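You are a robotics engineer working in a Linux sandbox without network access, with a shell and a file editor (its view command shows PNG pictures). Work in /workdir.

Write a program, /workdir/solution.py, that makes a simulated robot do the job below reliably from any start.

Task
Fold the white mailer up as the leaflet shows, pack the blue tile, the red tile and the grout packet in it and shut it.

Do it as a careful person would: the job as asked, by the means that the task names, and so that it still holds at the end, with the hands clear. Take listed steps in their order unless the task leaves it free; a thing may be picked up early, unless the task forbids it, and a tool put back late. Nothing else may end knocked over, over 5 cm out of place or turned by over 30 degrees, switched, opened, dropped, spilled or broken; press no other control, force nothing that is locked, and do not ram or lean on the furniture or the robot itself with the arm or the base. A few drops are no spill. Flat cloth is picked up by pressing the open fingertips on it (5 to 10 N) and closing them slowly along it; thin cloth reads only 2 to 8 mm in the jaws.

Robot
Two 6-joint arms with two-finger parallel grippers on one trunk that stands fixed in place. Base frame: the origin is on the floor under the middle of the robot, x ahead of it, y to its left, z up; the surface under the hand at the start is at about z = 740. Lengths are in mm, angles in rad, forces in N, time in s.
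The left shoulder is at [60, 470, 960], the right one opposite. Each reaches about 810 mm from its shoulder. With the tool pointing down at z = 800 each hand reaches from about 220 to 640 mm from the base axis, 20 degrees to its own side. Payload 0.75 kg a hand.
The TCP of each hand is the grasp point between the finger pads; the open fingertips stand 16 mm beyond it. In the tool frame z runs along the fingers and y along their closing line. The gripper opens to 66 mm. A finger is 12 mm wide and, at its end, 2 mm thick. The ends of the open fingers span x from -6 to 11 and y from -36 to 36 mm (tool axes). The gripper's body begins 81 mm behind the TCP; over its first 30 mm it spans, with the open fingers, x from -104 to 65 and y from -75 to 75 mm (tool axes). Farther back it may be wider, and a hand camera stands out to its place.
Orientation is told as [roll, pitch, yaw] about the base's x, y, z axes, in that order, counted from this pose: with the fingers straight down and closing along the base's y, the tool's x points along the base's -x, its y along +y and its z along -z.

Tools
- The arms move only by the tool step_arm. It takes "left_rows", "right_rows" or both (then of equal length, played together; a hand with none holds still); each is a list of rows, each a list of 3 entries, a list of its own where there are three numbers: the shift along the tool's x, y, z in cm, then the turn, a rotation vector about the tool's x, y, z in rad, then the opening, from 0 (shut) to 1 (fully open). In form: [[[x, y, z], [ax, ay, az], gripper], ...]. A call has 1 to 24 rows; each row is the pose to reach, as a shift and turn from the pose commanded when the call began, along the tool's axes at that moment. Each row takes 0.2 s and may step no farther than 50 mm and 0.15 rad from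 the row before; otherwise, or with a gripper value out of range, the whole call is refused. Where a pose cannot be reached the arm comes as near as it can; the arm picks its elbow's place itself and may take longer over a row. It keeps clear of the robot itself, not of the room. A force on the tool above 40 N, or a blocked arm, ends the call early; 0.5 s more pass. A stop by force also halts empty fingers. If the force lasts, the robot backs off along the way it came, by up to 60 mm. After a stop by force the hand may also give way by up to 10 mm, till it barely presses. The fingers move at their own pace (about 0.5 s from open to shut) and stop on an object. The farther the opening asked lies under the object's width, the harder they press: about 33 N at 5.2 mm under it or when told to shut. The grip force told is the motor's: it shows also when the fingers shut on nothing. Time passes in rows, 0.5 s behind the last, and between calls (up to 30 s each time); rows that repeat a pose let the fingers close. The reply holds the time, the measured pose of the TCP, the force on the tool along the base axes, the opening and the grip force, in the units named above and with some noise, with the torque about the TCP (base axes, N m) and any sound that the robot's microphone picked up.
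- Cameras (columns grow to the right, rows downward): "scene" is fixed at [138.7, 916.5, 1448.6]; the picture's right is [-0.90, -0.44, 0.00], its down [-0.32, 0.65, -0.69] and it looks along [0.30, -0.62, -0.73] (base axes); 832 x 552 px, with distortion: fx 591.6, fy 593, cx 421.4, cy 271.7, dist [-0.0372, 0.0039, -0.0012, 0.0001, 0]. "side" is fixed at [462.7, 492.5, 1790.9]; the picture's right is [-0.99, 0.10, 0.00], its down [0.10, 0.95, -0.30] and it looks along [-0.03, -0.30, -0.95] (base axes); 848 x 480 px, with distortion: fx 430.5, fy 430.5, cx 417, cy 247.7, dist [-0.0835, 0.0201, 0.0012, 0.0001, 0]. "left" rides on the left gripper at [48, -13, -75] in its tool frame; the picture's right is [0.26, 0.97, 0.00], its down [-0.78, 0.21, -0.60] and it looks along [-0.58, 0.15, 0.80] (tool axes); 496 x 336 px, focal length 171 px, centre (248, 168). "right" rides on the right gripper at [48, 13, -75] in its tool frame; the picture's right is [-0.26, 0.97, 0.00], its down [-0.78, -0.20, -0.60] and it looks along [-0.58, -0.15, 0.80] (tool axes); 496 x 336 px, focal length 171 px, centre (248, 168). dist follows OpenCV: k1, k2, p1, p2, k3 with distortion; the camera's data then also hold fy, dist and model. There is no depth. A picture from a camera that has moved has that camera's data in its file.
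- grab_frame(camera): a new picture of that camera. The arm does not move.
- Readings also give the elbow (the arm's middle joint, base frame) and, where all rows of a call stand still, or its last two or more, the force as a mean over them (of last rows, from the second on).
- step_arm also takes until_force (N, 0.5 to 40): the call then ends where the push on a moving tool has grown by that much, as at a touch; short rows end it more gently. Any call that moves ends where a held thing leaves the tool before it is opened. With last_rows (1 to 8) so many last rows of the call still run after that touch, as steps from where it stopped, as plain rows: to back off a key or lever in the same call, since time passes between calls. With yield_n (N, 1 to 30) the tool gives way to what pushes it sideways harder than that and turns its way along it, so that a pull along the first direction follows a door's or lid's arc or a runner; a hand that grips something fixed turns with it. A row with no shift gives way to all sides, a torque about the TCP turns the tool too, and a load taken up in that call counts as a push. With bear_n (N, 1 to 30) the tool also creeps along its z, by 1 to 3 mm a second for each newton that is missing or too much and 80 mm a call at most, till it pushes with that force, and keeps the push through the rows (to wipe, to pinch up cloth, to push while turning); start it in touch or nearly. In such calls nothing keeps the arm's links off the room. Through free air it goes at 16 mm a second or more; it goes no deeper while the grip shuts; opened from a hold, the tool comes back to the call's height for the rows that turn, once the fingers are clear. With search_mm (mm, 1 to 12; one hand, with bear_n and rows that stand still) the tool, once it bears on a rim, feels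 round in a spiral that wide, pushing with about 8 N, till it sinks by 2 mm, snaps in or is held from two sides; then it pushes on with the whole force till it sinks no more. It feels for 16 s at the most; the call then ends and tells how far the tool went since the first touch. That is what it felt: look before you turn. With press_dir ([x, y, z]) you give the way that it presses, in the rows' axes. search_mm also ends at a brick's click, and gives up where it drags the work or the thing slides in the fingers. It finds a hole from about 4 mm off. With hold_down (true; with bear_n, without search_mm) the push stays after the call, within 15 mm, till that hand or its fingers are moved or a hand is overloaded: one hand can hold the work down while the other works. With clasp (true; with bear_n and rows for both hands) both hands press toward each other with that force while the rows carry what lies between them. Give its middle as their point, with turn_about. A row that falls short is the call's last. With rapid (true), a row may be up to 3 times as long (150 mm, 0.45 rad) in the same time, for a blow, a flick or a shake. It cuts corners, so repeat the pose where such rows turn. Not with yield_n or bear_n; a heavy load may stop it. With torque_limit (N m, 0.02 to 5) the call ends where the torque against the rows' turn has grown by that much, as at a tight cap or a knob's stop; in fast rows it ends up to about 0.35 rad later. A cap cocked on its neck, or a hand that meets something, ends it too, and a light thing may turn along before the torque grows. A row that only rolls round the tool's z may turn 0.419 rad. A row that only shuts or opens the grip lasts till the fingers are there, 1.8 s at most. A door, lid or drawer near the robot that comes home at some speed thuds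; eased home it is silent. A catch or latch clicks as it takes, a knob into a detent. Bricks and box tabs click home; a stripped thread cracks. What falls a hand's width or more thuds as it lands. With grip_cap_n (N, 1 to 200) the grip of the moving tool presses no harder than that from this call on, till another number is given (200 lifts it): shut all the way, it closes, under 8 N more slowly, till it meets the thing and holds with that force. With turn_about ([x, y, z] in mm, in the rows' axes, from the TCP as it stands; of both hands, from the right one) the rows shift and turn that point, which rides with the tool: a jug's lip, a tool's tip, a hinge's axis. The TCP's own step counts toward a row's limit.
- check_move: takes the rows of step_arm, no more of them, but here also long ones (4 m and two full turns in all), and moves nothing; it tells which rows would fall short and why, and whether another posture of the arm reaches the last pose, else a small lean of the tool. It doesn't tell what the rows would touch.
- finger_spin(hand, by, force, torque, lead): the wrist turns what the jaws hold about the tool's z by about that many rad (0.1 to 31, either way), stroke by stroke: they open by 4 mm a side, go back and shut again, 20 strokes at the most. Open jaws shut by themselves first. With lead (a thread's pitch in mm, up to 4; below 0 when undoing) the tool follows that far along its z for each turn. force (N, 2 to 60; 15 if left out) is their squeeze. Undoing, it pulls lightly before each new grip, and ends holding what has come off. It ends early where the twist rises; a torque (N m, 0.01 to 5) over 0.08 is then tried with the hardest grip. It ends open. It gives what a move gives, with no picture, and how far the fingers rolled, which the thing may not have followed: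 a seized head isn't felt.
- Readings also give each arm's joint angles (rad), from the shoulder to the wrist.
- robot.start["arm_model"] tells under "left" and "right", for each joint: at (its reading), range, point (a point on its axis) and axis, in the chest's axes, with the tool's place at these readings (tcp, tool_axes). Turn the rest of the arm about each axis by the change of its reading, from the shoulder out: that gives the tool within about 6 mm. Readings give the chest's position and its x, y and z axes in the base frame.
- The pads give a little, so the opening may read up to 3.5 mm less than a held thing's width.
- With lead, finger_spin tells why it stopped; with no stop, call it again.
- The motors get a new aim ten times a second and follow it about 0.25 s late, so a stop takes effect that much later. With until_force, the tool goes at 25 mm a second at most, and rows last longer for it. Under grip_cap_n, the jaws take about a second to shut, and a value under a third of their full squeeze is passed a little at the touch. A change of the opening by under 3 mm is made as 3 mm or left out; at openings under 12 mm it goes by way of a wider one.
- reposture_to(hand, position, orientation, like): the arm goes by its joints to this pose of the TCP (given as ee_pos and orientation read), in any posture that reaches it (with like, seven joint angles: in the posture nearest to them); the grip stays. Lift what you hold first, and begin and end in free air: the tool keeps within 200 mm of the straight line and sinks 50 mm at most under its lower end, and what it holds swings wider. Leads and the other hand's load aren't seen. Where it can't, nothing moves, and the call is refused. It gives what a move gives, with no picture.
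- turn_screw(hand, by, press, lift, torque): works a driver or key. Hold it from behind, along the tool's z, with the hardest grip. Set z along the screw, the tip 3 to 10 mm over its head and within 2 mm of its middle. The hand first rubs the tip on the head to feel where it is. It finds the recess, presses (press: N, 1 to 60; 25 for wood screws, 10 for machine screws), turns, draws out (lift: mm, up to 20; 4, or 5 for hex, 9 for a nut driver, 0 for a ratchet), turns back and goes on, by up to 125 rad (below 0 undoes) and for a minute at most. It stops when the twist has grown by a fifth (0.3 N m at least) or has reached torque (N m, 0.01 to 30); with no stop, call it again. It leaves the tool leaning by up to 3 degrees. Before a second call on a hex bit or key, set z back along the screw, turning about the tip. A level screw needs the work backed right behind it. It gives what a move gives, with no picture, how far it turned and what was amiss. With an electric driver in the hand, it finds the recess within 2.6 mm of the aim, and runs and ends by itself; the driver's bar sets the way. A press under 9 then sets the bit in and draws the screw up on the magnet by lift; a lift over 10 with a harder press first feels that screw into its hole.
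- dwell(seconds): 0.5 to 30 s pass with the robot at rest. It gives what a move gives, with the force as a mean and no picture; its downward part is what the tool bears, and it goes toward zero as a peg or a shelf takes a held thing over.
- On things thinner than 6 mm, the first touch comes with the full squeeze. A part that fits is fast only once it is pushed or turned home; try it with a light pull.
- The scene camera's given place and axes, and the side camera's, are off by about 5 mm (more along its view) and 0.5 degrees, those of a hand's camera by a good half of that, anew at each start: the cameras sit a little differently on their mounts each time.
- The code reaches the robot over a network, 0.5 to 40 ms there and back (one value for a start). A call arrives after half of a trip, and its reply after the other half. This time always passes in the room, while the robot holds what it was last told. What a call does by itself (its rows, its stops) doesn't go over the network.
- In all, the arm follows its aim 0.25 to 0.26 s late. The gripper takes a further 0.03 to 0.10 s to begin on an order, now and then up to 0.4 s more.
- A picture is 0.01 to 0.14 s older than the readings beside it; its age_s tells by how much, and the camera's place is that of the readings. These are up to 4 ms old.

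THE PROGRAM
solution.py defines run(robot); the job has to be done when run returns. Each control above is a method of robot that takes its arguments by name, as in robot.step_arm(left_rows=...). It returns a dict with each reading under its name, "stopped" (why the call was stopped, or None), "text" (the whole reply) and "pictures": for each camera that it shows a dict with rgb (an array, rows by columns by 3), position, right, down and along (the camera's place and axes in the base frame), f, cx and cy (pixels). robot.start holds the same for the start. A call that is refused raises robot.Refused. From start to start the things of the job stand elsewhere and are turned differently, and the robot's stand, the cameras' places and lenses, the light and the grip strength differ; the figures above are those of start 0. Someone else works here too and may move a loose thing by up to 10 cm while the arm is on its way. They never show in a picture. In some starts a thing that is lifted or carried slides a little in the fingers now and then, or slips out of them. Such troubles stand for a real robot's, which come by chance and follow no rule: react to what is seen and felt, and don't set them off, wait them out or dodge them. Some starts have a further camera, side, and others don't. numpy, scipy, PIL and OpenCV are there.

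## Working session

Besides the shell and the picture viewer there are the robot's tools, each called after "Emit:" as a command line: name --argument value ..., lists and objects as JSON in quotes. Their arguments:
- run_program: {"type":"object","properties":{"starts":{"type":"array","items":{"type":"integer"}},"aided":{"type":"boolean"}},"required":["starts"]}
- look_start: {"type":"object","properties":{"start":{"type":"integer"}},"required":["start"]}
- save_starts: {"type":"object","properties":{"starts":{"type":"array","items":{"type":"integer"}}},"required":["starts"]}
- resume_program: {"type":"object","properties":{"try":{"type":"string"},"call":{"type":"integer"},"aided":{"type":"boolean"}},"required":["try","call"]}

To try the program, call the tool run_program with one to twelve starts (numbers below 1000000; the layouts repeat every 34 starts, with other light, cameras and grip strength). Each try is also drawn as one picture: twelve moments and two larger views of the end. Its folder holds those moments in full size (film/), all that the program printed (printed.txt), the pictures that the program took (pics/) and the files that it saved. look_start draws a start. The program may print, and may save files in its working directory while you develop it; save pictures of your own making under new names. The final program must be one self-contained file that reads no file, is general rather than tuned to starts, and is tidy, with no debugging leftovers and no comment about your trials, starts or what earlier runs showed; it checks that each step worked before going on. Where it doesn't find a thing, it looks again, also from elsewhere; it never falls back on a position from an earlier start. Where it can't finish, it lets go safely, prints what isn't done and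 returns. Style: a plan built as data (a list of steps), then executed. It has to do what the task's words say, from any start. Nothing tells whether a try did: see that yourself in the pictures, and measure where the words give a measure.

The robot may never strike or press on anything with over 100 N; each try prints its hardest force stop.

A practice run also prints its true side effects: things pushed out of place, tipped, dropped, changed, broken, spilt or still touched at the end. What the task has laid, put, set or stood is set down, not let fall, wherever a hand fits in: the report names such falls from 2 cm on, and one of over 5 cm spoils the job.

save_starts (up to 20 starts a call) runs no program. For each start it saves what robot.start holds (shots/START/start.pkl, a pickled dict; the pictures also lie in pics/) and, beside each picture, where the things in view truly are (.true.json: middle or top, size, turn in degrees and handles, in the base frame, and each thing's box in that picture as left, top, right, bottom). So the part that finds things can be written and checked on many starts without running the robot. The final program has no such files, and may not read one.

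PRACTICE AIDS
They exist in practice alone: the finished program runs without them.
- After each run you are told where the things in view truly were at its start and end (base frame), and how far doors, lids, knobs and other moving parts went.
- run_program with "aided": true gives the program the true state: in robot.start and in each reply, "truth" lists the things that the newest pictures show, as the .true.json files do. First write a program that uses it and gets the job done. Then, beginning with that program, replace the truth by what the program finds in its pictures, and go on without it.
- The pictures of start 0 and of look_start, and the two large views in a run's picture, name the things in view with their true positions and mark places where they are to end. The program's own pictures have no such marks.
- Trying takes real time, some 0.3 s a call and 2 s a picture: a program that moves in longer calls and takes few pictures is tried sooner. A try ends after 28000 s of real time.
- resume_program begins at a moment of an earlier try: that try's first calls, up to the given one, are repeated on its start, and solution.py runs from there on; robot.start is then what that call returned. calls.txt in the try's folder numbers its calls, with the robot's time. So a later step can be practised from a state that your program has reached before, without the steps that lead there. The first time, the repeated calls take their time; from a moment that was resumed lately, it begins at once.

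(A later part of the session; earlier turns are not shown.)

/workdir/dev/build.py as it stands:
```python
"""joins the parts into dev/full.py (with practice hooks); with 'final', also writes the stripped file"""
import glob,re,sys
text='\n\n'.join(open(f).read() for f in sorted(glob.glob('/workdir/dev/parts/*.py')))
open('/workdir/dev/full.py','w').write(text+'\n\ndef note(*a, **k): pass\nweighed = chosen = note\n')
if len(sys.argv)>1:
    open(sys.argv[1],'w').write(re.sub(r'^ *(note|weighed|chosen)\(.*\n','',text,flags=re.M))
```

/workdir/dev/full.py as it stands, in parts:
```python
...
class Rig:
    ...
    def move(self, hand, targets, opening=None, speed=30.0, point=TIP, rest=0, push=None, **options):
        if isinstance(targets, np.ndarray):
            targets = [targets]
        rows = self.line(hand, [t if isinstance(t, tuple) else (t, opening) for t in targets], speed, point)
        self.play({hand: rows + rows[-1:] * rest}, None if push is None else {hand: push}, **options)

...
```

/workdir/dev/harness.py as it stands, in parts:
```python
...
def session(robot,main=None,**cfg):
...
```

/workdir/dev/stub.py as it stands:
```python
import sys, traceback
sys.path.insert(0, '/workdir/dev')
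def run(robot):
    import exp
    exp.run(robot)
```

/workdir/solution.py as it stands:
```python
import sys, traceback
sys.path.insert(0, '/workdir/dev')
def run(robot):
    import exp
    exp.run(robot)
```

```bash
cd /workdir/dev; cat parts/e_sides.py
```

```text
# ------------------------------------------------------------ rolled sides

INNER_HINGE, INNER_EDGE = 168.7, 235.0
FINGER_END = 2.3
# A hold on a side: which finger is below, its spot on the blank, the hand's yaw and tilt, and how far the wall goes.
Hold = namedtuple("Hold", "spin u v yaw tilt most")
LEFT_HOLDS = [Hold(spin, 205, 0, yaw, 50, most) for most, yaw, spin in product((128, 121, 114), (0, -15, -25), (-1, 1))]
RIGHT_HOLDS = [Hold(1, 194, -33, yaw, tilt, 90) for yaw in (16, 12, 20, 24, 8, 28, 4) for tilt in (50, 56, 62)]
# Places of the lower fingertip (out from the floor's middle, and up), with the hand's opening.
LIMP_SWING = [(255, 22, 44), (215, 34, 44), (160, 50, 44), (90, 54, 44), (90, 38, 27)]


def curled(side, outer, top):
    """The angles of one side's three creases, from its outer wall's and the two upper ones' together."""
    return {side + " outer": outer, side + " rim": top / 2, side + " inner": top / 2}


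def side_angles(job, side):
    return job.angle(side + " outer"), job.angle(side + " rim") + job.angle(side + " inner")


def side_panels(side):
    return [name for name in NAMES if side in name and "wing" not in name] + ["floor"]


def on_side(job, side, way, outer, top, opening=0.0, tilt=None):
    """The pose and opening with the lower fingertip on the outer face of a side's inner wall."""
    (spin, u, v, yaw, *_), s = way, SIDES[side]
    tilt = 90 - outer - top if tilt is None else tilt
    lie = turn(-s * (90 - tilt) * DEG * V)
    beneath = CARD / 2 + FINGER_END * max(np.sin((outer + top + tilt - 180) * DEG), 0)
    tip = place(job.local(side + " inner", curled(side, outer, top)), [s * u, v, -beneath])
    return job.at(tip, lie @ (compass(yaw) * [-s, 1, 1]), spin * lie[:, 2], pad(max(opening, CARD), -spin)), opening


def under_side(job, side, way, u, w, opening):
    """The pose with the lower fingertip at a place beside or under a side's edge."""
    tool, spot = on_side(job, side, way, 0, 90 - way.tilt)[0], place(job.belief.base(), [SIDES[side] * u, way[2], w])
    return pose(None, spot - place(tool, pad(opening, -way[0]))) @ tool


def reach_side(job, side, options, keys, opening, w):
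    return job.approach(side, options, lambda way: [
        (under_side(job, side, way, *spot, opening), {}) for spot in ((255, w + 22), (240, w))] + [
        (on_side(job, side, way, *key)[0], curled(side, *key[:2])) for key in keys(way)],
        opening, side_panels(side), enough=8 if side == "left" else 20)


def grip_side(job, side, way, outer, opening):
    """With a finger under a side's edge, lifts it a little and grips its inner wall by the faces."""
    rig, top = job.rig, 90 - way.tilt - outer
    rig.move(side, [on_side(job, side, way, outer, top, opening)], speed=8)
    note(job, "under", side, side)
    rig.move(side, [on_side(job, side, way, outer, top, narrower) for narrower in steps(opening, 14, 10)]
             + [(on_side(job, side, way, outer, top)[0], 14)])
    rig.grip(side, 0)
    note(job, "grip", side)
    job.expect(curled(side, outer, top))


def left_swing(way):
    """The outer wall's and the upper creases' angles as the left side is swung over and let back."""
    return [(12, 28), (28, 12), (way.most, 20), (sprung_back(way.most) - 4, 8)]


def crease_left_side(job):
    """Swings the left side over once, so that it rests steeply enough to shove the ears in."""
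    rig = job.rig
    tip_flap(job, "left inner", INNER_EDGE - INNER_HINGE, (0, -10, 10), 30)
    way = reach_side(job, "left", LEFT_HOLDS, lambda way: np.linspace(*left_swing(way)[1:3], 6), 40, 3)
    keys = left_swing(way)
    rig.move("left", under_side(job, "left", way, 245, 3.3, 40), speed=8, rest=1)
    rig.settle("left")
    rig.move("left", [under_side(job, "left", way, *spot, 40) for spot in ((230, 3.3), (215, 10))], speed=5)
    grip_side(job, "left", way, keys[0][0], 40)
    rig.move("left", [on_side(job, "left", way, *key) for key in between(keys, 6)])
    rig.grip("left", 24)
    job.back_off("left", 45)
    job.expect(curled("left", *keys[-1]))
    job.look(measure=["left outer", "left inner"])


def left_side_creased(job):
    return bent(job, "left outer", 42) or walls_held(job)


def astride(job, side, way, outer, top, tilt, spare=0.0, clear=0.0):
    """The pose and opening with one fingertip on a side's inner wall and the other behind its outer wall."""
    (spin, v, lean), s = way, SIDES[side]
    edge = place(job.local(side + " inner", curled(side, outer, top)), [s * INNER_EDGE, v, -CARD / 2 - clear])
    lie = max(outer + top, 114 - tilt) * DEG
    tip = edge - 22 * np.array([s * np.cos(lie), 0, np.sin(lie)])
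    thick = FINGER_END * (outer + top < 180 - tilt)
    across = HALF_LENGTH + np.interp(top, [150, 170], [3.5, CARD / 2]) - s * tip[0]
    opening = np.clip(spare + across / np.cos(tilt * DEG) - thick, 0, OPEN)
    pointing = turn(lean * DEG * U) @ slant(tilt, -s * U)
    return job.at(tip, pointing, spin * U, pad(opening + 2 * thick, -s * spin)), opening


def seat_side(job, side, way):
    """Squeezes a side's inner wall against the outer one and works it down; tells whether its tabs clicked."""
    rig, tabs = job.rig, 2 * len(job.locked) + 2

    def rocked(tilt):
        tool = astride(job, side, way, 90, 180, tilt)[0]
        return pose(None, place(rig.tool("left"), TIP) - place(tool, TIP)) @ tool

    squeezed = False
    with suppress(Failure):
        rig.move("left", [astride(job, side, way, 90, *key)[0] for key in ((166, -6), (169, -2), (174, 3), (180, 6))],
                 0, rest=2)
        squeezed = True
    for attempt in range(3):
        if attempt or not squeezed:
            rig.grip("left", 13, grip_cap_n=200)
            rig.move("left", astride(job, side, way, 90, 180, 6)[0], rest=1)
            rig.grip("left", 0)
        note(job, "squeezed", cam="left")
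        if rig.arms["left"].width < 3:
            raise Failure(f"the {side} side is not between the fingers")
        with suppress(Failure):
            rig.move("left", upright := rocked(-5), 0, 4)
            note(job, "rocked", cam="left")
            if rig.clicks < tabs:
                rig.move("left", raised(upright, -7), 0, 3, rest=2, push=-15 * W, grip_cap_n=8)
                note(job, "seated", cam="left")
                rig.move("left", rig.tool("left"), 0)
        if rig.clicks >= tabs:
            return True
    return False


def lock_side(job, side, way, keys, drawn=0.0):
    """Rolls a side's inner wall down and seats its tabs in the floor.

    A loose box is drawn along meanwhile: that keeps the outer wall upright, or the inner one rides up on the ears.
    An unseated side would wedge itself between the fingers, so the hand leaves it by the way that it came."""
    rig, rows, keys, clicked = job.rig, [], between(keys, 8), False
    job.expect(curled(side, sprung_back(104), 2 * sprung_back(86)))
    for key in keys:
        job.belief.mean[:2] -= SIDES[side] * drawn / len(keys) * job.belief.base()[:2, 0]
        rows.append(astride(job, side, way, *key))
    with suppress(Failure):
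        rig.move("left", rows)
        note(job, "rolled", cam="left")
        clicked = seat_side(job, side, way)
    if clicked:
        rig.grip("left", 30, grip_cap_n=200)
    else:
        reached = np.argmin([np.abs(tool - rig.tool("left")).max() for tool, _ in rows])
        rig.move("left", rows[reached::-1], grip_cap_n=200)
        note(job, "unrolled", cam="left")
    job.back_off("left", 85)
    job.expect(curled(side, 90, 180) | {f"{side} {end} ear": 90 for end in ENDS}, 1)
    job.expect(UPRIGHT, 3)
    job.look(measure=[side + " inner"] if clicked else 2 * [side + " outer", side + " inner"])
    if sum(side_angles(job, side)) < 255:
        raise Failure(f"the {side} side does not stay rolled in")
    job.expect(curled(side, 90, 180), 1)
    job.locked.add(side)


def behind_left_wall(job, way, outer):
    """The pose with the open hand's lower finger behind the left outer wall."""
    spin, v, lean = way
    return job.at(place(job.local("left outer", {"left outer": outer}), [-152, v, -CARD]),
                  turn(lean * DEG * U) @ slant(58, U), spin * U, pad(OPEN, -spin))


def roll_left_side(job):
    """The right fingers spread the walls a little, for the left hand to roll the left side in between them."""
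    first = np.minimum(side_angles(job, "left"), (90, 163))
    shoves = steps(first[0] - 14, 90, 8) if first[1] > 45 else []
    keys = [(outer, top, np.interp(outer + top, [60, 94, 138, 180, 225, 253], [50, 46, 45, 27, 6, -6]), 0)
            for outer, top in np.maximum(first, [(0, 0), (70, 24), (88, 50), (90, 90), (90, 135), (90, 163)])]
    keys = keys[3:] if len(shoves) else keys

    def lead_in(way):
        """A side that is curled already is first shoved upright by its outer wall."""
        return [behind_left_wall(job, way, outer) for outer in shoves] or [astride(job, "left", way, *keys[0], 20)[0]]

    job.rig.grip("right", OPEN - 1.7, push={"right": -EAR_PRESS * W})
    options = list(product((1, -1), (0, -15), (0, 12, 24)))
    way = job.approach("left", options, lambda way: [(tool, {}) for tool in lead_in(way)] + [
        (astride(job, "left", way, *key)[0], curled("left", *key[:2])) for key in keys],
        OPEN if len(shoves) else astride(job, "left", options[0], *keys[0])[1], side_panels("left"))
    job.rig.move("left", lead_in(way)[1:] + [astride(job, "left", way, *keys[0])], speed=10)
    lock_side(job, "left", way, keys)


def leave_ears(job):
    rig = job.rig
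    for push in (8, 4, 0):
        rig.move("right", rig.aimed("right"), push=-push * W)
    rig.move("right", raised(rig.aimed("right"), 8), speed=2)
    job.back_off("right", 10, 20)
    job.back_off("right", 60, 25)
    job.expect(dict.fromkeys(RIGHT_EARS, 75))
    job.expect(UPRIGHT, 3)
    job.look(measure=RIGHT_EARS)


def on_left_wall(job, way, w=20.0, tipped=0.0):
    """The pose in which the left hand grips the rolled left side from above, with the box tipped up on that side."""
    spin, lean = way
    tip = turn(-tipped * DEG * V)
    return job.at(tip @ [2.5, 0, w] - HALF_LENGTH * U, tip @ slant(lean, V), spin * tip @ U)


def grip_left_wall(job):
    way = job.approach("left", product((-1, 1), (9, 12, 5, 18, 24)), lambda way: [
        (on_left_wall(job, way, *key), {}) for key in ((90, 0), (20, 0), (20, 12))], 30, side_panels("left"), enough=12)
    job.rig.move("left", on_left_wall(job, way), speed=15, rest=1)
    job.rig.grip("left", 0)
    return partial(on_left_wall, job, way, 20)


def right_swing(way):
    """Outer wall's angle, upper creases' angle, opening and hand's tilt, as a finger swings the right side over."""
    tilt = way.tilt
    return [(10, 20, OPEN, tilt), (50, 8, OPEN, tilt), (74, 12, OPEN, tilt), (88, 42, OPEN, tilt),
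            (90, 66, 40, tilt), (90, 148 - tilt, 0, tilt)]


def take_right_side(job):
    """Tips the box by its left wall, for the right hand to get a finger under the right side."""
    rig, tipping = job.rig, grip_left_wall(job)
    job.ways["right"] = way = reach_side(job, "right", RIGHT_HOLDS, right_swing, OPEN, 20)
    rig.move("left", tipping(12), speed=3)
    note(job, "tilted", "left", "right")
    rig.move("right", [under_side(job, "right", way, u, 20, OPEN) for u in (248, 224)], speed=10)
    rig.move("left", tipping(0), speed=3)
    grip_side(job, "right", way, 8, OPEN)
    rig.grip("left", 30)
    job.back_off("left", 70)
    job.look("left", "right", measure=["right inner"])
    if slope_of(job, "right inner") < 15:
        raise Failure("the right hand has not got the right side")


def raise_right_side(job):
    """Drags the right ears in with the left hand while the right one swings the outer wall up past them."""
    rig, hold = job.rig, job.ways["right"]
    way = job.approach("left", product((-55, -48), (10, 18, 3)), lambda way: [
        (on_ears(job, way, 0, *key)[0], {}) for key in ((30, 0), (0, 0), (0, 16))], 62, side_panels("right"))
    rig.move("left", [on_ears(job, way)], speed=8)
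    rig.move("left", [on_ears(job, way)], push=-10 * W)
    rig.move("left", [on_ears(job, way, inward=16)], speed=4, push=-10 * W)
    note(job, "ears", "left", "left")
    keys = [(8, 82 - hold.tilt, 0), (10, 20, OPEN), (50, 8, OPEN), (72, 8, OPEN), (42, 4, OPEN)]
    for pair in zip(keys, keys[1:]):
        rig.move("right", [on_side(job, "right", hold, *key, hold.tilt) for key in between(pair, 8)])
        note(job, str(pair[1]), "right")
    rig.move("left", [on_ears(job, way, 0, 35, 16)], speed=12)
    job.expect(curled("right", *keys[-1][:2]) | dict.fromkeys(RIGHT_EARS, 88))
    job.look("left", "right", measure=["right outer"])


def swing_right_side(job):
    """Pins the floor with the left hand while the right one swings the right side up and over.

    A side that has been let go is limp: one finger then leads the inner wall, and the other the outer one."""
    rig, (outer, top), held = job.rig, side_angles(job, "right"), "right" in job.ways

    def tool(way, w):
        spin, v = way
        return job.at([-48, v, w], -W, spin * V)

    def swing(hold):
        if not held:
            return [(under_side(job, "right", hold, *key), key[2]) for key in between(LIMP_SWING, 10)]
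        keys = [(max(a, outer), max(b, top), *rest) for a, b, *rest in right_swing(hold)]
        return [on_side(job, "right", hold, *key) for key in between(keys, 8)]

    if not held:
        job.ways["right"] = job.approach("right", RIGHT_HOLDS, lambda hold: [(row[0], {}) for row in swing(hold)[::4]],
                                         LIMP_SWING[0][2], side_panels("right"))
    way = job.approach("left", product((-1, 1), (-12, -22)), lambda way: [
        (tool(way, w), curled("right", 90, bend)) for w, bend in ((90, 0), (2, 60), (2, 90))], 0, ["floor"])
    rig.move("left", tool(way, 2), speed=20)
    rig.move("left", tool(way, 2), push=-7 * W)
    note(job, "pinned")
    rig.move("right", swing(job.ways["right"]))
    note(job, "over", "right", "left")
    job.back_off("left", 85)
    job.expect(curled("right", 90, 85 if held else 108) | dict.fromkeys(RIGHT_EARS, 90))
    job.look("left", "right", measure=["right outer", "right inner"])
    if (np.array(side_angles(job, "right")) < (72, 40)).any():
        raise Failure("the right side did not swing over")


def roll_right_side(job):
    """The left hand takes the right side over from the right hand, and rolls it in."""
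    rig, (outer, top) = job.rig, side_angles(job, "right")
    keys = [(outer, top + 10, -36, 20), (outer, max(top + 12, 85), 14, 20)] + [
        (90, max(top + 12, bend), tilt, 0) for bend, tilt in ((112, 9), (120, 1), (135, -4), (163, -6))]
    way = job.approach("left", product((-1, 1), (18, 10, 26, 32), (12, 6, 0)), lambda way: [
        (astride(job, "right", way, *keys[0], 12)[0] @ pose(None, -20 * W), {})] + [
        (astride(job, "right", way, *key)[0], {}) for key in keys], OPEN, side_panels("right"), 2)
    rig.move("left", [astride(job, "right", way, *keys[0])], speed=8)
    note(job, "taken", "left", "left")
    job.back_off("right", 0, 8)
    job.back_off("right", 190)
    rig.move("left", [astride(job, "right", way, *key) for key in between(keys[:2], 7)])
    note(job, "astride", "left", "left")
    lock_side(job, "right", way, keys[1:], drawn=13)
    job.work_place, job.tippy = BOX_PLACE, False
```

```bash
cd /workdir/dev; nproc; (timeout 500 python3 dry.py "(0,33,18)" 2>&1 | tail -20); python3 build.py /tmp/sol.py; python3 lint.py 2>&1 | tail -20; wc -l /tmp/sol.py
```

```text
2
0 t=810 (16s) !shove [ 19. -30.]
33 t=802 (14s) 
18 t=810 (14s) !shove [  35. -120.] !shove [-35. 120.]
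unused def run 2630
2638 /tmp/sol.py
```

```bash
cd /workdir/dev; cat > exp.py <<'E'
from harness import *
# faults: note tags or move names, in order; '+name' only waits for that move. drops: rows with a load before it is let fall
F={9016:['raise_right_side'],9017:['over'],9018:['+swing_right_side','rolled'],9019:['rolled'],9020:['taken']}
def run(robot):
    n=int(os.getcwd().rsplit('start')[-1])
    session(robot,fails=7,faults=F.get(n,[]))
E
cp stub.py ../solution.py; python3 build.py
```

```text
(no output)
```

Emit:
run_program --starts '[9016,9017,9018,9019,9020,9021,9022,9023,9024,9025,9026,9027]' --aided true

```text
start 9016: the program ran to its end; ended at 1207 s after 682 calls; force stops 0; side effects: none; picture: runs/103_start9016/film.png
truly, at the start (base frame, mm): white mailer middle [352.0, 398.0, 741.0], turned -99.0 degrees; blue tile middle [483.0, -64.0, 757.0], turned -35.0 degrees; white mailer inside top [356.0, 398.0, 742.0], turned -99.0 degrees; red tile middle [534.0, 4.0, 757.0], turned -35.0 degrees; grout packet middle [584.0, 72.0, 758.0], turned -40.0 degrees; white mailer back wall middle [446.0, 383.0, 741.0], turned to -0.0 degrees (shut 90.0, open 0.0); white mailer front wall middle [259.0, 414.0, 741.0], turned to 0.0 degrees (shut 90.0, open 0.0); white mailer left outer wall middle [374.0, 526.0, 741.0], turned to -0.0 degrees (shut 90.0, open 0.0); white mailer left back ear middle [464.0, 502.0, 741.0], turned to 0.0 degrees (shut 90.0, open 0.0); white mailer right outer wall middle [331.0, 270.0, 741.0], turned to 0.0 degrees (shut 90.0, open 0.0); white mailer left front ear middle [280.0, 533.0, 741.0], turned to -0.0 degrees (shut 90.0, open 0.0); white mailer left wall top middle [380.0, 562.0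, 741.0], turned to 0.0 degrees (shut 90.0, open 0.0); white mailer right back ear middle [425.0, 264.0, 741.0], turned to 0.0 degrees (shut 90.0, open 0.0); white mailer right front ear middle [240.0, 295.0, 741.0], turned to -0.0 degrees (shut 90.0, open 0.0); white mailer lid middle [539.0, 367.0, 741.0], turned to 0.0 degrees (shut 90.0, open 0.0); white mailer right wall top middle [325.0, 234.0, 741.0], turned to 0.0 degrees (shut 90.0, open 0.0)
truly, at the end (base frame, mm): white mailer middle [348.0, 368.0, 741.0], turned -83.0 degrees; blue tile middle [349.0, 403.0, 750.0], turned -173.0 degrees; white mailer inside top [351.0, 368.0, 742.0], turned -83.0 degrees; red tile middle [248.0, -50.0, 748.0], turned -61.0 degrees; grout packet middle [608.0, 52.0, 758.0], turned -40.0 degrees; white mailer left lid wing middle [434.0, 492.0, 855.0], turned to 0.4 degrees (shut 90.0, open 0.0); white mailer left wall top middle [336.0, 461.0, 809.0], turned to 87.9 degrees (shut 90.0, open 0.0); white mailer left inner wall middle [337.0, 459.0, 776.0], turned to 92.5 degrees (shut 90.0, open 0.0); white mailer lid middle [447.0, 380.0, 854.0], turned to -41.4 degrees (shut 90.0, open 0.0); white mailer front wall middle [287.0, 361.0, 775.0], turned to 90.6 degrees (shut 90.0, open 0.0); white mailer tuck flap middle [506.0, 387.0, 922.0], turned to -0.0 degrees (shut 90.0, open 0.0); white mailer back wall middle [408.0, 375.0, 775.0], turned to 90.3 degrees (shut 90.0, open 0.0); white mailer right wall top middle [359.0, 275.0, 809.0], turned to 88.3 degrees (shut 90.0, open 0.0); white mailer right outer wall middle [359.0, 272.0, 775.0], turned to 89.6 degrees (shut 90.0, open 0.0); white mailer right lid wing middle [461.0, 267.0, 855.0], turned to 0.5 degrees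 (shut 90.0, open 0.0); sample board middle [557.0, -17.0, 744.0], turned -37.0 degrees
truly, parts that move: white mailer back wall turns from 90 (shut) to 0 (open) degrees: -0 at the start, -0.1 to 91.1 on the way, 90.3 at the end; white mailer front wall turns from 90 (shut) to 0 (open) degrees: 0 at the start, -0.7 to 91.7 on the way, 90.6 at the end; white mailer left outer wall turns from 90 (shut) to 0 (open) degrees: -0 at the start, -0.1 to 109.7 on the way, 89.6 at the end; white mailer left back ear turns from 90 (shut) to 0 (open) degrees: 0 at the start, 0 to 142.6 on the way, 89.6 at the end; white mailer right outer wall turns from 90 (shut) to 0 (open) degrees: 0 at the start, -3.5 to 90.3 on the way, 89.6 at the end; white mailer left front ear turns from 90 (shut) to 0 (open) degrees: -0 at the start, -0 to 144.7 on the way, 89.6 at the end; white mailer left wall top turns from 90 (shut) to 0 (open) degrees: 0 at the start, -2.6 to 103.6 on the way, 87.9 at the end; white mailer right back ear turns from 90 (shut) to 0 (open) degrees: 0 at the start, 0 to 144.7 on the way, 89.6 at the end
Could not raise the right side: injected after raise_right_side
Could not pack the red tile: it did not come out as it should
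Could not pack the red tile: the red tile is out of reach
Could not pack the red tile: the red tile is out of reach
Could not pack the red tile: the red tile is out of reach
Could not pack the red tile: the red tile is out of reach
Not done: pack the red tile; pack the grout packet; set the packed box straight; fold the wings in; tuck the flap in; press the lid shut

start 9017: the program ran to its end; ended at 949 s after 622 calls; force stops 0; side effects: none; picture: runs/103_start9017/film.png
truly, at the start (base frame, mm): white mailer middle [353.0, 249.0, 741.0], turned -73.0 degrees; blue tile middle [385.0, -144.0, 757.0], turned -102.0 degrees; white mailer inside top [357.0, 250.0, 742.0], turned -73.0 degrees; red tile middle [467.0, -164.0, 757.0], turned -102.0 degrees; grout packet middle [550.0, -185.0, 758.0], turned -107.0 degrees; sample board middle [467.0, -164.0, 744.0], turned -104.0 degrees; white mailer right front ear middle [299.0, 106.0, 741.0], turned to -0.0 degrees (shut 90.0, open 0.0); white mailer front wall middle [263.0, 221.0, 741.0], turned to 0.0 degrees (shut 90.0, open 0.0); white mailer right outer wall middle [391.0, 124.0, 741.0], turned to 0.0 degrees (shut 90.0, open 0.0); white mailer right wall top middle [402.0, 90.0, 741.0], turned to 0.0 degrees (shut 90.0, open 0.0); white mailer right inner wall middle [413.0, 56.0, 741.0], turned to 0.0 degrees (shut 90.0, open 0.0); white mailer right back ear middle [478.0, 161.0, 741.0], turned to 0.0 degrees (shut 90.0, open 0.0); white mailer back wall middle [444.0, 277.0, 741.0], turned to -0.0 degrees (shut 90.0, open 0.0); white mailer left front ear middle [228.0, 336.0, 741.0], turned to -0.0 degrees (shut 90.0, open 0.0); white mailer left outer wall middle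 [315.0, 373.0, 741.0], turned to -0.0 degrees (shut 90.0, open 0.0); white mailer left wall top middle [304.0, 408.0, 741.0], turned to 0.0 degrees (shut 90.0, open 0.0)
truly, at the end (base frame, mm): white mailer left wall top middle [363.0, 361.0, 809.0], turned to 89.6 degrees (shut 90.0, open 0.0); white mailer left lid wing middle [363.0, 356.0, 781.0], turned to 88.5 degrees (shut 90.0, open 0.0); white mailer left inner wall middle [363.0, 359.0, 776.0], turned to 90.5 degrees (shut 90.0, open 0.0); white mailer lid middle [364.0, 267.0, 807.0], turned to 90.8 degrees (shut 90.0, open 0.0); sample board middle [467.0, -164.0, 744.0], turned -104.0 degrees; white mailer front wall middle [303.0, 267.0, 775.0], turned to 89.2 degrees (shut 90.0, open 0.0); white mailer tuck flap middle [305.0, 267.0, 774.0], turned to 88.8 degrees (shut 90.0, open 0.0); white mailer back wall middle [425.0, 268.0, 775.0], turned to 91.1 degrees (shut 90.0, open 0.0); white mailer right wall top middle [365.0, 174.0, 809.0], turned to 88.4 degrees (shut 90.0, open 0.0); white mailer right lid wing middle [364.0, 179.0, 781.0], turned to 88.4 degrees (shut 90.0, open 0.0); white mailer right inner wall middle [365.0, 176.0, 776.0], turned to 91.7 degrees (shut 90.0, open 0.0); white mailer right outer wall middle [365.0, 171.0, 775.0], turned to 89.6 degrees (shut 90.0, open 0.0)
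truly, parts that move: white mailer right front ear turns from 90 (shut) to 0 (open) degrees: -0 at the start, -0 to 145.7 on the way, 89.5 at the end; white mailer front wall turns from 90 (shut) to 0 (open) degrees: 0 at the start, 0 to 91.7 on the way, 89.2 at the end; white mailer right outer wall turns from 90 (shut) to 0 (open) degrees: 0 at the start, -2.2 to 90.4 on the way, 89.6 at the end; white mailer right wall top turns from 90 (shut) to 0 (open) degrees: 0 at the start, -0.3 to 103.6 on the way, 88.4 at the end; white mailer right inner wall turns from 90 (shut) to 0 (open) degrees: 0 at the start, 0 to 103 on the way, 91.7 at the end; white mailer right back ear turns from 90 (shut) to 0 (open) degrees: 0 at the start, 0 to 143.3 on the way, 89.5 at the end; white mailer back wall turns from 90 (shut) to 0 (open) degrees: -0 at the start, -0.2 to 91.1 on the way, 91.1 at the end; white mailer left front ear turns from 90 (shut) to 0 (open) degrees: -0 at the start, -0 to 145.6 on the way, 89.5 at the end
Could not roll in the right side: injected at over

start 9018: the program ran to its end; ended at 978 s after 628 calls; force stops 0; side effects: none; picture: runs/103_start9018/film.png
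truly, at the start (base frame, mm): white mailer middle [386.0, 381.0, 741.0], turned -102.0 degrees; blue tile middle [535.0, 88.0, 757.0], turned 175.0 degrees; white mailer inside top [390.0, 380.0, 742.0], turned -102.0 degrees; red tile middle [524.0, 4.0, 757.0], turned 175.0 degrees; grout packet middle [514.0, -80.0, 758.0], turned 170.0 degrees; white mailer front wall middle [293.0, 400.0, 741.0], turned to 0.0 degrees (shut 90.0, open 0.0); white mailer left outer wall middle [412.0, 509.0, 741.0], turned to -0.0 degrees (shut 90.0, open 0.0); white mailer left front ear middle [318.0, 518.0, 741.0], turned to -0.0 degrees (shut 90.0, open 0.0); white mailer left wall top middle [419.0, 544.0, 741.0], turned to 0.0 degrees (shut 90.0, open 0.0); white mailer back wall middle [479.0, 362.0, 741.0], turned to -0.0 degrees (shut 90.0, open 0.0); white mailer left back ear middle [502.0, 481.0, 741.0], turned to 0.0 degrees (shut 90.0, open 0.0); white mailer left inner wall middle [426.0, 579.0, 741.0], turned to 0.0 degrees (shut 90.0, open 0.0); white mailer right front ear middle [270.0, 282.0, 741.0], turned to -0.0 degrees (shut 90.0, open 0.0); white mailer right outer wall middle [360.0, 254.0, 741.0], turned to 0.0 degrees (shut 90.0, open 0.0); white mailer right back ear middle [453.0, 244.0, 741.0], turned to 0.0 degrees (shut 90.0, open 0.0); white mailer right wall top middle [352.0, 218.0, 741.0], turned to 0.0 degrees (shut 90.0, open 0.0)
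truly, at the end (base frame, mm): white mailer left wall top middle [362.0, 360.0, 809.0], turned to 88.6 degrees (shut 90.0, open 0.0); white mailer left outer wall middle [362.0, 362.0, 775.0], turned to 89.6 degrees (shut 90.0, open 0.0); white mailer left lid wing middle [361.0, 354.0, 781.0], turned to 88.4 degrees (shut 90.0, open 0.0); white mailer left inner wall middle [362.0, 357.0, 776.0], turned to 91.6 degrees (shut 90.0, open 0.0); white mailer lid middle [361.0, 266.0, 807.0], turned to 90.8 degrees (shut 90.0, open 0.0); white mailer front wall middle [300.0, 267.0, 775.0], turned to 89.2 degrees (shut 90.0, open 0.0); white mailer tuck flap middle [302.0, 267.0, 774.0], turned to 88.8 degrees (shut 90.0, open 0.0); white mailer back wall middle [421.0, 266.0, 775.0], turned to 91.1 degrees (shut 90.0, open 0.0); white mailer right wall top middle [360.0, 172.0, 809.0], turned to 87.7 degrees (shut 90.0, open 0.0); white mailer right lid wing middle [360.0, 178.0, 781.0], turned to 88.4 degrees (shut 90.0, open 0.0); white mailer right outer wall middle [360.0, 170.0, 775.0], turned to 89.6 degrees (shut 90.0, open 0.0); sample board middle [522.0, -22.0, 744.0], turned 174.0 degrees
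truly, parts that move: white mailer front wall turns from 90 (shut) to 0 (open) degrees: 0 at the start, -0.6 to 91.7 on the way, 89.2 at the end; white mailer left outer wall turns from 90 (shut) to 0 (open) degrees: -0 at the start, -0 to 108.9 on the way, 89.6 at the end; white mailer left front ear turns from 90 (shut) to 0 (open) degrees: -0 at the start, -0 to 144.1 on the way, 89.6 at the end; white mailer left wall top turns from 90 (shut) to 0 (open) degrees: 0 at the start, -0.7 to 103.1 on the way, 88.6 at the end; white mailer back wall turns from 90 (shut) to 0 (open) degrees: -0 at the start, -0.1 to 91.4 on the way, 91.1 at the end; white mailer left back ear turns from 90 (shut) to 0 (open) degrees: 0 at the start, 0 to 144.3 on the way, 89.6 at the end; white mailer left inner wall turns from 90 (shut) to 0 (open) degrees: 0 at the start, 0 to 107.5 on the way, 91.6 at the end; white mailer right front ear turns from 90 (shut) to 0 (open) degrees: -0 at the start, -0 to 145 on the way, 89.6 at the end
Could not roll in the right side: the right side does not stay rolled in

start 9019: the program ran to its end; ended at 928 s after 577 calls; force stops 0; side effects: none; picture: runs/103_start9019/film.png
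truly, at the start (base frame, mm): white mailer middle [407.0, 283.0, 741.0], turned -77.0 degrees; blue tile middle [534.0, -186.0, 757.0], turned 71.0 degrees; white mailer inside top [411.0, 284.0, 742.0], turned -77.0 degrees; red tile middle [454.0, -156.0, 757.0], turned 71.0 degrees; grout packet middle [375.0, -126.0, 758.0], turned 66.0 degrees; white mailer front wall middle [314.0, 262.0, 741.0], turned to 0.0 degrees (shut 90.0, open 0.0); white mailer right front ear middle [342.0, 145.0, 741.0], turned to -0.0 degrees (shut 90.0, open 0.0); white mailer right outer wall middle [435.0, 156.0, 741.0], turned to 0.0 degrees (shut 90.0, open 0.0); white mailer right wall top middle [443.0, 121.0, 741.0], turned to 0.0 degrees (shut 90.0, open 0.0); white mailer right inner wall middle [451.0, 86.0, 741.0], turned to 0.0 degrees (shut 90.0, open 0.0); white mailer back wall middle [499.0, 304.0, 741.0], turned to -0.0 degrees (shut 90.0, open 0.0); white mailer right back ear middle [524.0, 186.0, 741.0], turned to 0.0 degrees (shut 90.0, open 0.0); sample board middle [454.0, -156.0, 744.0], turned 69.0 degrees; white mailer left front ear middle [289.0, 381.0, 741.0], turned to -0.0 degrees (shut 90.0, open 0.0); white mailer left outer wall middle [378.0, 410.0, 741.0], turned to -0.0 degrees (shut 90.0, open 0.0); white mailer left wall top middle [370.0, 445.0, 741.0], turned to 0.0 degrees (shut 90.0, open 0.0)
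truly, at the end (base frame, mm): white mailer left wall top middle [359.0, 361.0, 809.0], turned to 88.8 degrees (shut 90.0, open 0.0); white mailer left outer wall middle [359.0, 363.0, 775.0], turned to 89.6 degrees (shut 90.0, open 0.0); white mailer left lid wing middle [359.0, 355.0, 781.0], turned to 89.1 degrees (shut 90.0, open 0.0); white mailer left inner wall middle [359.0, 358.0, 776.0], turned to 90.7 degrees (shut 90.0, open 0.0); sample board middle [454.0, -156.0, 744.0], turned 69.0 degrees; white mailer lid middle [362.0, 267.0, 807.0], turned to 90.8 degrees (shut 90.0, open 0.0); white mailer front wall middle [301.0, 266.0, 775.0], turned to 89.2 degrees (shut 90.0, open 0.0); white mailer tuck flap middle [303.0, 266.0, 774.0], turned to 88.8 degrees (shut 90.0, open 0.0); white mailer back wall middle [422.0, 269.0, 775.0], turned to 91.1 degrees (shut 90.0, open 0.0); white mailer right wall top middle [365.0, 174.0, 809.0], turned to 87.4 degrees (shut 90.0, open 0.0); white mailer right inner wall middle [365.0, 176.0, 776.0], turned to 92.6 degrees (shut 90.0, open 0.0)
truly, parts that move: white mailer front wall turns from 90 (shut) to 0 (open) degrees: 0 at the start, -0.5 to 91.8 on the way, 89.2 at the end; white mailer right front ear turns from 90 (shut) to 0 (open) degrees: -0 at the start, -0 to 145.2 on the way, 89.5 at the end; white mailer right outer wall turns from 90 (shut) to 0 (open) degrees: 0 at the start, -2.4 to 90.3 on the way, 89.6 at the end; white mailer right wall top turns from 90 (shut) to 0 (open) degrees: 0 at the start, -0.2 to 100.4 on the way, 87.4 at the end; white mailer right inner wall turns from 90 (shut) to 0 (open) degrees: 0 at the start, 0 to 105.5 on the way, 92.6 at the end; white mailer back wall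 turns from 90 (shut) to 0 (open) degrees: -0 at the start, -0.3 to 91.1 on the way, 91.1 at the end; white mailer right back ear turns from 90 (shut) to 0 (open) degrees: 0 at the start, 0 to 144.1 on the way, 89.5 at the end; white mailer left front ear turns from 90 (shut) to 0 (open) degrees: -0 at the start, -0 to 145.5 on the way, 89.6 at the end
Could not roll in the left side: the left side does not stay rolled in

start 9020: the program ran to its end; ended at 881 s after 561 calls; force stops 0; side effects: none; picture: runs/103_start9020/film.png
truly, at the start (base frame, mm): white mailer middle [378.0, 314.0, 741.0], turned -69.0 degrees; blue tile middle [502.0, -40.0, 757.0], turned 83.0 degrees; white mailer inside top [381.0, 315.0, 742.0], turned -69.0 degrees; red tile middle [418.0, -27.0, 757.0], turned 83.0 degrees; grout packet middle [335.0, -13.0, 758.0], turned 78.0 degrees; sample board middle [418.0, -27.0, 744.0], turned 81.0 degrees; white mailer left back ear middle [421.0, 460.0, 741.0], turned to 0.0 degrees (shut 90.0, open 0.0); white mailer left outer wall middle [331.0, 435.0, 741.0], turned to -0.0 degrees (shut 90.0, open 0.0); white mailer back wall middle [466.0, 348.0, 741.0], turned to -0.0 degrees (shut 90.0, open 0.0); white mailer left wall top middle [317.0, 469.0, 741.0], turned to 0.0 degrees (shut 90.0, open 0.0); white mailer left inner wall middle [304.0, 502.0, 741.0], turned to 0.0 degrees (shut 90.0, open 0.0); white mailer left front ear middle [247.0, 392.0, 741.0], turned to -0.0 degrees (shut 90.0, open 0.0); white mailer front wall middle [289.0, 279.0, 741.0], turned to 0.0 degrees (shut 90.0, open 0.0); white mailer left lid wing middle [514.0, 488.0, 741.0], turned to 0.0 degrees (shut 90.0, open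 0.0); white mailer right inner wall middle [451.0, 125.0, 741.0], turned to 0.0 degrees (shut 90.0, open 0.0); white mailer lid middle [554.0, 382.0, 741.0], turned to 0.0 degrees (shut 90.0, open 0.0)
truly, at the end (base frame, mm): white mailer left wall top middle [366.0, 359.0, 809.0], turned to 89.3 degrees (shut 90.0, open 0.0); white mailer left outer wall middle [366.0, 362.0, 775.0], turned to 89.6 degrees (shut 90.0, open 0.0); white mailer left inner wall middle [366.0, 357.0, 776.0], turned to 90.6 degrees (shut 90.0, open 0.0); white mailer lid middle [365.0, 266.0, 807.0], turned to 90.8 degrees (shut 90.0, open 0.0); white mailer front wall middle [303.0, 266.0, 775.0], turned to 89.2 degrees (shut 90.0, open 0.0); white mailer tuck flap middle [305.0, 266.0, 774.0], turned to 88.8 degrees (shut 90.0, open 0.0); white mailer back wall middle [425.0, 265.0, 775.0], turned to 91.1 degrees (shut 90.0, open 0.0); sample board middle [414.0, -58.0, 744.0], turned 81.0 degrees; white mailer right wall top middle [364.0, 172.0, 809.0], turned to 88.6 degrees (shut 90.0, open 0.0); white mailer right inner wall middle [364.0, 174.0, 776.0], turned to 91.5 degrees (shut 90.0, open 0.0); white mailer right outer wall middle [364.0, 170.0, 775.0], turned to 89.6 degrees (shut 90.0, open 0.0)
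truly, parts that move: white mailer left back ear turns from 90 (shut) to 0 (open) degrees: 0 at the start, 0 to 144.4 on the way, 89.6 at the end; white mailer left outer wall turns from 90 (shut) to 0 (open) degrees: -0 at the start, -0 to 115.7 on the way, 89.6 at the end; white mailer back wall turns from 90 (shut) to 0 (open) degrees: -0 at the start, -0 to 91.1 on the way, 91.1 at the end; white mailer left wall top turns from 90 (shut) to 0 (open) degrees: 0 at the start, -0.2 to 102.8 on the way, 89.3 at the end; white mailer left inner wall turns from 90 (shut) to 0 (open) degrees: 0 at the start, 0 to 96.4 on the way, 90.6 at the end; white mailer left front ear turns from 90 (shut) to 0 (open) degrees: -0 at the start, -0 to 145.8 on the way, 89.6 at the end; white mailer front wall turns from 90 (shut) to 0 (open) degrees: 0 at the start, -0.1 to 91.7 on the way, 89.2 at the end; white mailer left lid wing turns from 90 (shut) to 0 (open) degrees: 0 at the start, 0 to 92.4 on the way, 88.7 at the end
Could not roll in the right side: injected at taken

start 9021: the program ran to its end; ended at 864 s after 564 calls; force stops 0; side effects: none; picture: runs/103_start9021/film.png
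truly, at the start (base frame, mm): white mailer middle [293.0, 261.0, 741.0], turned -84.0 degrees; blue tile middle [443.0, -162.0, 757.0], turned 53.0 degrees; white mailer inside top [297.0, 261.0, 742.0], turned -84.0 degrees; red tile middle [376.0, -109.0, 757.0], turned 53.0 degrees; grout packet middle [310.0, -56.0, 758.0], turned 48.0 degrees; white mailer lid middle [481.0, 281.0, 741.0], turned to 0.0 degrees (shut 90.0, open 0.0); white mailer back wall middle [388.0, 271.0, 741.0], turned to -0.0 degrees (shut 90.0, open 0.0); white mailer left lid wing middle [470.0, 394.0, 741.0], turned to 0.0 degrees (shut 90.0, open 0.0); white mailer tuck flap middle [571.0, 291.0, 741.0], turned to -0.0 degrees (shut 90.0, open 0.0); white mailer right lid wing middle [495.0, 169.0, 741.0], turned to 0.0 degrees (shut 90.0, open 0.0); white mailer left back ear middle [373.0, 391.0, 741.0], turned to 0.0 degrees (shut 90.0, open 0.0); white mailer right back ear middle [399.0, 151.0, 741.0], turned to 0.0 degrees (shut 90.0, open 0.0); white mailer left outer wall middle [279.0, 390.0, 741.0], turned to -0.0 degrees (shut 90.0, open 0.0); white mailer right outer wall middle [307.0, 131.0, 741.0], turned to 0.0 degrees (shut 90.0, open 0.0); white mailer left wall top middle [275.0, 426.0, 741.0], turned to 0.0 degrees (shut 90.0, open 0.0); sample board middle [376.0, -109.0, 744.0], turned 51.0 degrees
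truly, at the end (base frame, mm): white mailer left wall top middle [358.0, 358.0, 809.0], turned to 88.4 degrees (shut 90.0, open 0.0); white mailer left outer wall middle [358.0, 360.0, 775.0], turned to 89.6 degrees (shut 90.0, open 0.0); white mailer left lid wing middle [358.0, 353.0, 781.0], turned to 88.4 degrees (shut 90.0, open 0.0); white mailer left inner wall middle [358.0, 356.0, 776.0], turned to 91.7 degrees (shut 90.0, open 0.0); sample board middle [376.0, -112.0, 744.0], turned 52.0 degrees; white mailer lid middle [360.0, 264.0, 807.0], turned to 90.8 degrees (shut 90.0, open 0.0); white mailer front wall middle [299.0, 263.0, 775.0], turned to 89.2 degrees (shut 90.0, open 0.0); white mailer tuck flap middle [301.0, 263.0, 774.0], turned to 88.8 degrees (shut 90.0, open 0.0); white mailer back wall middle [421.0, 266.0, 775.0], turned to 91.1 degrees (shut 90.0, open 0.0); white mailer right wall top middle [363.0, 171.0, 809.0], turned to 87.6 degrees (shut 90.0, open 0.0); white mailer right lid wing middle [362.0, 176.0, 781.0], turned to 88.8 degrees (shut 90.0, open 0.0); white mailer right inner wall middle [363.0, 173.0, 776.0], turned to 92.1 degrees (shut 90.0, open 0.0); white mailer right outer wall middle [363.0, 168.0, 775.0], turned to 89.6 degrees (shut 90.0, open 0.0)
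truly, parts that move: white mailer lid turns from 90 (shut) to 0 (open) degrees: 0 at the start, -78.1 to 91 on the way, 90.8 at the end; white mailer back wall turns from 90 (shut) to 0 (open) degrees: -0 at the start, -0.5 to 91.6 on the way, 91.1 at the end; white mailer left lid wing turns from 90 (shut) to 0 (open) degrees: 0 at the start, 0 to 91.9 on the way, 88.4 at the end; white mailer tuck flap turns from 90 (shut) to 0 (open) degrees: -0 at the start, -0 to 115.5 on the way, 88.8 at the end; white mailer right lid wing turns from 90 (shut) to 0 (open) degrees: 0 at the start, 0 to 91.1 on the way, 88.8 at the end; white mailer left back ear turns from 90 (shut) to 0 (open) degrees: 0 at the start, 0 to 144.2 on the way, 89.5 at the end; white mailer right back ear turns from 90 (shut) to 0 (open) degrees: 0 at the start, 0 to 142.7 on the way, 89.5 at the end; white mailer left outer wall turns from 90 (shut) to 0 (open) degrees: -0 at the start, -0 to 107.4 on the way, 89.6 at the end

start 9022: the program ran to its end; ended at 793 s after 498 calls; force stops 0; side effects: none; picture: runs/103_start9022/film.png
truly, at the start (base frame, mm): white mailer middle [372.0, 329.0, 741.0], turned -92.0 degrees; blue tile middle [476.0, 3.0, 757.0], turned 140.0 degrees; white mailer inside top [376.0, 329.0, 742.0], turned -92.0 degrees; red tile middle [419.0, -60.0, 757.0], turned 140.0 degrees; grout packet middle [361.0, -123.0, 758.0], turned 135.0 degrees; white mailer left back ear middle [470.0, 447.0, 741.0], turned to 0.0 degrees (shut 90.0, open 0.0); white mailer back wall middle [468.0, 326.0, 741.0], turned to -0.0 degrees (shut 90.0, open 0.0); white mailer left outer wall middle [377.0, 459.0, 741.0], turned to -0.0 degrees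 (shut 90.0, open 0.0); white mailer left wall top middle [378.0, 495.0, 741.0], turned to 0.0 degrees (shut 90.0, open 0.0); white mailer left lid wing middle [566.0, 436.0, 741.0], turned to 0.0 degrees (shut 90.0, open 0.0); white mailer lid middle [561.0, 323.0, 741.0], turned to 0.0 degrees (shut 90.0, open 0.0); white mailer left inner wall middle [379.0, 531.0, 741.0], turned to 0.0 degrees (shut 90.0, open 0.0); white mailer left front ear middle [283.0, 453.0, 741.0], turned to -0.0 degrees (shut 90.0, open 0.0); white mailer front wall middle [278.0, 332.0, 741.0], turned to 0.0 degrees (shut 90.0, open 0.0); white mailer right back ear middle [462.0, 205.0, 741.0], turned to 0.0 degrees (shut 90.0, open 0.0); white mailer right outer wall middle [368.0, 199.0, 741.0], turned to 0.0 degrees (shut 90.0, open 0.0)
truly, at the end (base frame, mm): white mailer middle [351.0, 366.0, 741.0], turned -84.0 degrees; blue tile middle [379.0, -95.0, 757.0], turned 150.0 degrees; white mailer inside top [355.0, 367.0, 742.0], turned -84.0 degrees; red tile middle [364.0, -144.0, 757.0], turned 150.0 degrees; grout packet middle [329.0, -183.0, 755.0], turned 147.0 degrees; white mailer left lid wing middle [443.0, 489.0, 854.0], turned to 0.3 degrees (shut 90.0, open 0.0); white mailer left wall top middle [342.0, 459.0, 809.0], turned to 88.0 degrees (shut 90.0, open 0.0); white mailer left outer wall middle [342.0, 462.0, 775.0], turned to 89.6 degrees (shut 90.0, open 0.0); white mailer left inner wall middle [342.0, 457.0, 776.0], turned to 92.4 degrees (shut 90.0, open 0.0); white mailer lid middle [453.0, 377.0, 853.0], turned to -41.0 degrees (shut 90.0, open 0.0); white mailer tuck flap middle [514.0, 383.0, 921.0], turned to 0.0 degrees (shut 90.0, open 0.0);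 white mailer back wall middle [413.0, 372.0, 775.0], turned to 88.9 degrees (shut 90.0, open 0.0); white mailer front wall middle [290.0, 360.0, 775.0], turned to 89.0 degrees (shut 90.0, open 0.0); white mailer right wall top middle [361.0, 273.0, 809.0], turned to 87.6 degrees (shut 90.0, open 0.0); white mailer right inner wall middle [361.0, 275.0, 776.0], turned to 92.7 degrees (shut 90.0, open 0.0); white mailer right outer wall middle [361.0, 271.0, 775.0], turned to 89.6 degrees (shut 90.0, open 0.0)
truly, parts that move: white mailer left back ear turns from 90 (shut) to 0 (open) degrees: 0 at the start, 0 to 143.7 on the way, 89.5 at the end; white mailer back wall turns from 90 (shut) to 0 (open) degrees: -0 at the start, -0.3 to 90.6 on the way, 88.9 at the end; white mailer left outer wall turns from 90 (shut) to 0 (open) degrees: -0 at the start, -0 to 109.4 on the way, 89.6 at the end; white mailer left wall top turns from 90 (shut) to 0 (open) degrees: 0 at the start, -0.2 to 103.2 on the way, 88 at the end; white mailer left lid wing turns from 90 (shut) to 0 (open) degrees: 0 at the start, 0 to 0.3 on the way, 0.3 at the end; white mailer lid turns from 90 (shut) to 0 (open) degrees: 0 at the start, -79.4 to 0.2 on the way, -41 at the end; white mailer left inner wall turns from 90 (shut) to 0 (open) degrees: 0 at the start, 0 to 110 on the way, 92.4 at the end; white mailer left front ear turns from 90 (shut) to 0 (open) degrees: -0 at the start, -0 to 144.9 on the way, 89.5 at the end
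Could not pack the blue tile: the blue tile is out of reach
Could not pack the blue tile: the blue tile is not in the left hand
Could not pack the blue tile: the blue tile is not in the left hand
Could not pack the blue tile: the blue tile is not in the right hand
Could not pack the blue tile: the blue tile is not in the right hand
Not done: pack the blue tile; pack the red tile; pack the grout packet; set the packed box straight; fold the wings in; tuck the flap in; press the lid shut

start 9023: the program ran to its end; ended at 879 s after 572 calls; force stops 0; side effects: none; picture: runs/103_start9023/film.png
truly, at the start (base frame, mm): white mailer middle [366.0, 317.0, 741.0], turned -58.0 degrees; blue tile middle [605.0, -189.0, 757.0], turned 49.0 degrees; white mailer inside top [370.0, 319.0, 742.0], turned -58.0 degrees; red tile middle [543.0, -131.0, 757.0], turned 49.0 degrees; grout packet middle [480.0, -74.0, 758.0], turned 44.0 degrees; white mailer right front ear middle [351.0, 165.0, 741.0], turned to -0.0 degrees (shut 90.0, open 0.0); white mailer front wall middle [286.0, 267.0, 741.0], turned to 0.0 degrees (shut 90.0, open 0.0); white mailer right outer wall middle [435.0, 207.0, 741.0], turned to 0.0 degrees (shut 90.0, open 0.0); white mailer right wall top middle [454.0, 176.0, 741.0], turned to 0.0 degrees (shut 90.0, open 0.0); white mailer right inner wall middle [473.0, 145.0, 741.0], turned to 0.0 degrees (shut 90.0, open 0.0); white mailer right back ear middle [509.0, 264.0, 741.0], turned to 0.0 degrees (shut 90.0, open 0.0); white mailer back wall middle [447.0, 367.0, 741.0], turned to -0.0 degrees (shut 90.0, open 0.0); white mailer left front ear middle [223.0, 370.0, 741.0], turned to -0.0 degrees (shut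 90.0, open 0.0); white mailer left outer wall middle [297.0, 427.0, 741.0], turned to -0.0 degrees (shut 90.0, open 0.0); white mailer left back ear middle [382.0, 469.0, 741.0], turned to 0.0 degrees (shut 90.0, open 0.0); white mailer left wall top middle [278.0, 458.0, 741.0], turned to 0.0 degrees (shut 90.0, open 0.0)
truly, at the end (base frame, mm): white mailer left wall top middle [367.0, 360.0, 809.0], turned to 88.7 degrees (shut 90.0, open 0.0); white mailer left outer wall middle [366.0, 362.0, 775.0], turned to 89.6 degrees (shut 90.0, open 0.0); white mailer left inner wall middle [367.0, 357.0, 776.0], turned to 91.4 degrees (shut 90.0, open 0.0); white mailer lid middle [368.0, 266.0, 807.0], turned to 90.8 degrees (shut 90.0, open 0.0); white mailer front wall middle [307.0, 265.0, 775.0], turned to 89.2 degrees (shut 90.0, open 0.0); white mailer tuck flap middle [309.0, 265.0, 774.0], turned to 88.8 degrees (shut 90.0, open 0.0); white mailer back wall middle [429.0, 267.0, 775.0], turned to 91.1 degrees (shut 90.0, open 0.0); sample board middle [543.0, -131.0, 744.0], turned 47.0 degrees; white mailer right wall top middle [371.0, 172.0, 809.0], turned to 88.7 degrees (shut 90.0, open 0.0); white mailer right lid wing middle [370.0, 178.0, 781.0], turned to 88.6 degrees (shut 90.0, open 0.0); white mailer right outer wall middle [371.0, 170.0, 775.0], turned to 89.6 degrees (shut 90.0, open 0.0)
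truly, parts that move: white mailer right front ear turns from 90 (shut) to 0 (open) degrees: -0 at the start, -0 to 144.3 on the way, 89.5 at the end; white mailer front wall turns from 90 (shut) to 0 (open) degrees: 0 at the start, 0 to 91.7 on the way, 89.2 at the end; white mailer right outer wall turns from 90 (shut) to 0 (open) degrees: 0 at the start, -3 to 90.3 on the way, 89.6 at the end; white mailer right wall top turns from 90 (shut) to 0 (open) degrees: 0 at the start, -0.3 to 102.3 on the way, 88.7 at the end; white mailer right inner wall turns from 90 (shut) to 0 (open) degrees: 0 at the start, 0 to 103.8 on the way, 91.3 at the end; white mailer right back ear turns from 90 (shut) to 0 (open) degrees: 0 at the start, 0 to 141.4 on the way, 89.5 at the end; white mailer back wall turns from 90 (shut) to 0 (open) degrees: -0 at the start, -0.3 to 91.1 on the way, 91.1 at the end; white mailer left front ear turns from 90 (shut) to 0 (open) degrees: -0 at the start, -0 to 144.5 on the way, 89.6 at the end

start 9024: the program ran to its end; ended at 862 s after 550 calls; force stops 0; side effects: none; picture: runs/103_start9024/film.png
truly, at the start (base frame, mm): white mailer middle [372.0, 258.0, 741.0], turned -103.0 degrees; blue tile middle [470.0, -43.0, 757.0], turned 172.0 degrees; white mailer inside top [376.0, 257.0, 742.0], turned -103.0 degrees; red tile middle [456.0, -127.0, 757.0], turned 172.0 degrees; grout packet middle [442.0, -211.0, 758.0], turned 167.0 degrees; sample board middle [456.0, -127.0, 744.0], turned 170.0 degrees; white mailer right inner wall middle [325.0, 62.0, 741.0], turned to 0.0 degrees (shut 90.0, open 0.0); white mailer right wall top middle [334.0, 97.0, 741.0], turned to 0.0 degrees (shut 90.0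, open 0.0); white mailer front wall middle [280.0, 280.0, 741.0], turned to 0.0 degrees (shut 90.0, open 0.0); white mailer right outer wall middle [342.0, 132.0, 741.0], turned to 0.0 degrees (shut 90.0, open 0.0); white mailer right front ear middle [253.0, 162.0, 741.0], turned to -0.0 degrees (shut 90.0, open 0.0); white mailer back wall middle [465.0, 236.0, 741.0], turned to -0.0 degrees (shut 90.0, open 0.0); white mailer right back ear middle [435.0, 119.0, 741.0], turned to 0.0 degrees (shut 90.0, open 0.0); white mailer left outer wall middle [402.0, 385.0, 741.0], turned to -0.0 degrees (shut 90.0, open 0.0); white mailer left front ear middle [309.0, 397.0, 741.0], turned to -0.0 degrees (shut 90.0, open 0.0); white mailer left back ear middle [491.0, 354.0, 741.0], turned to 0.0 degrees (shut 90.0, open 0.0)
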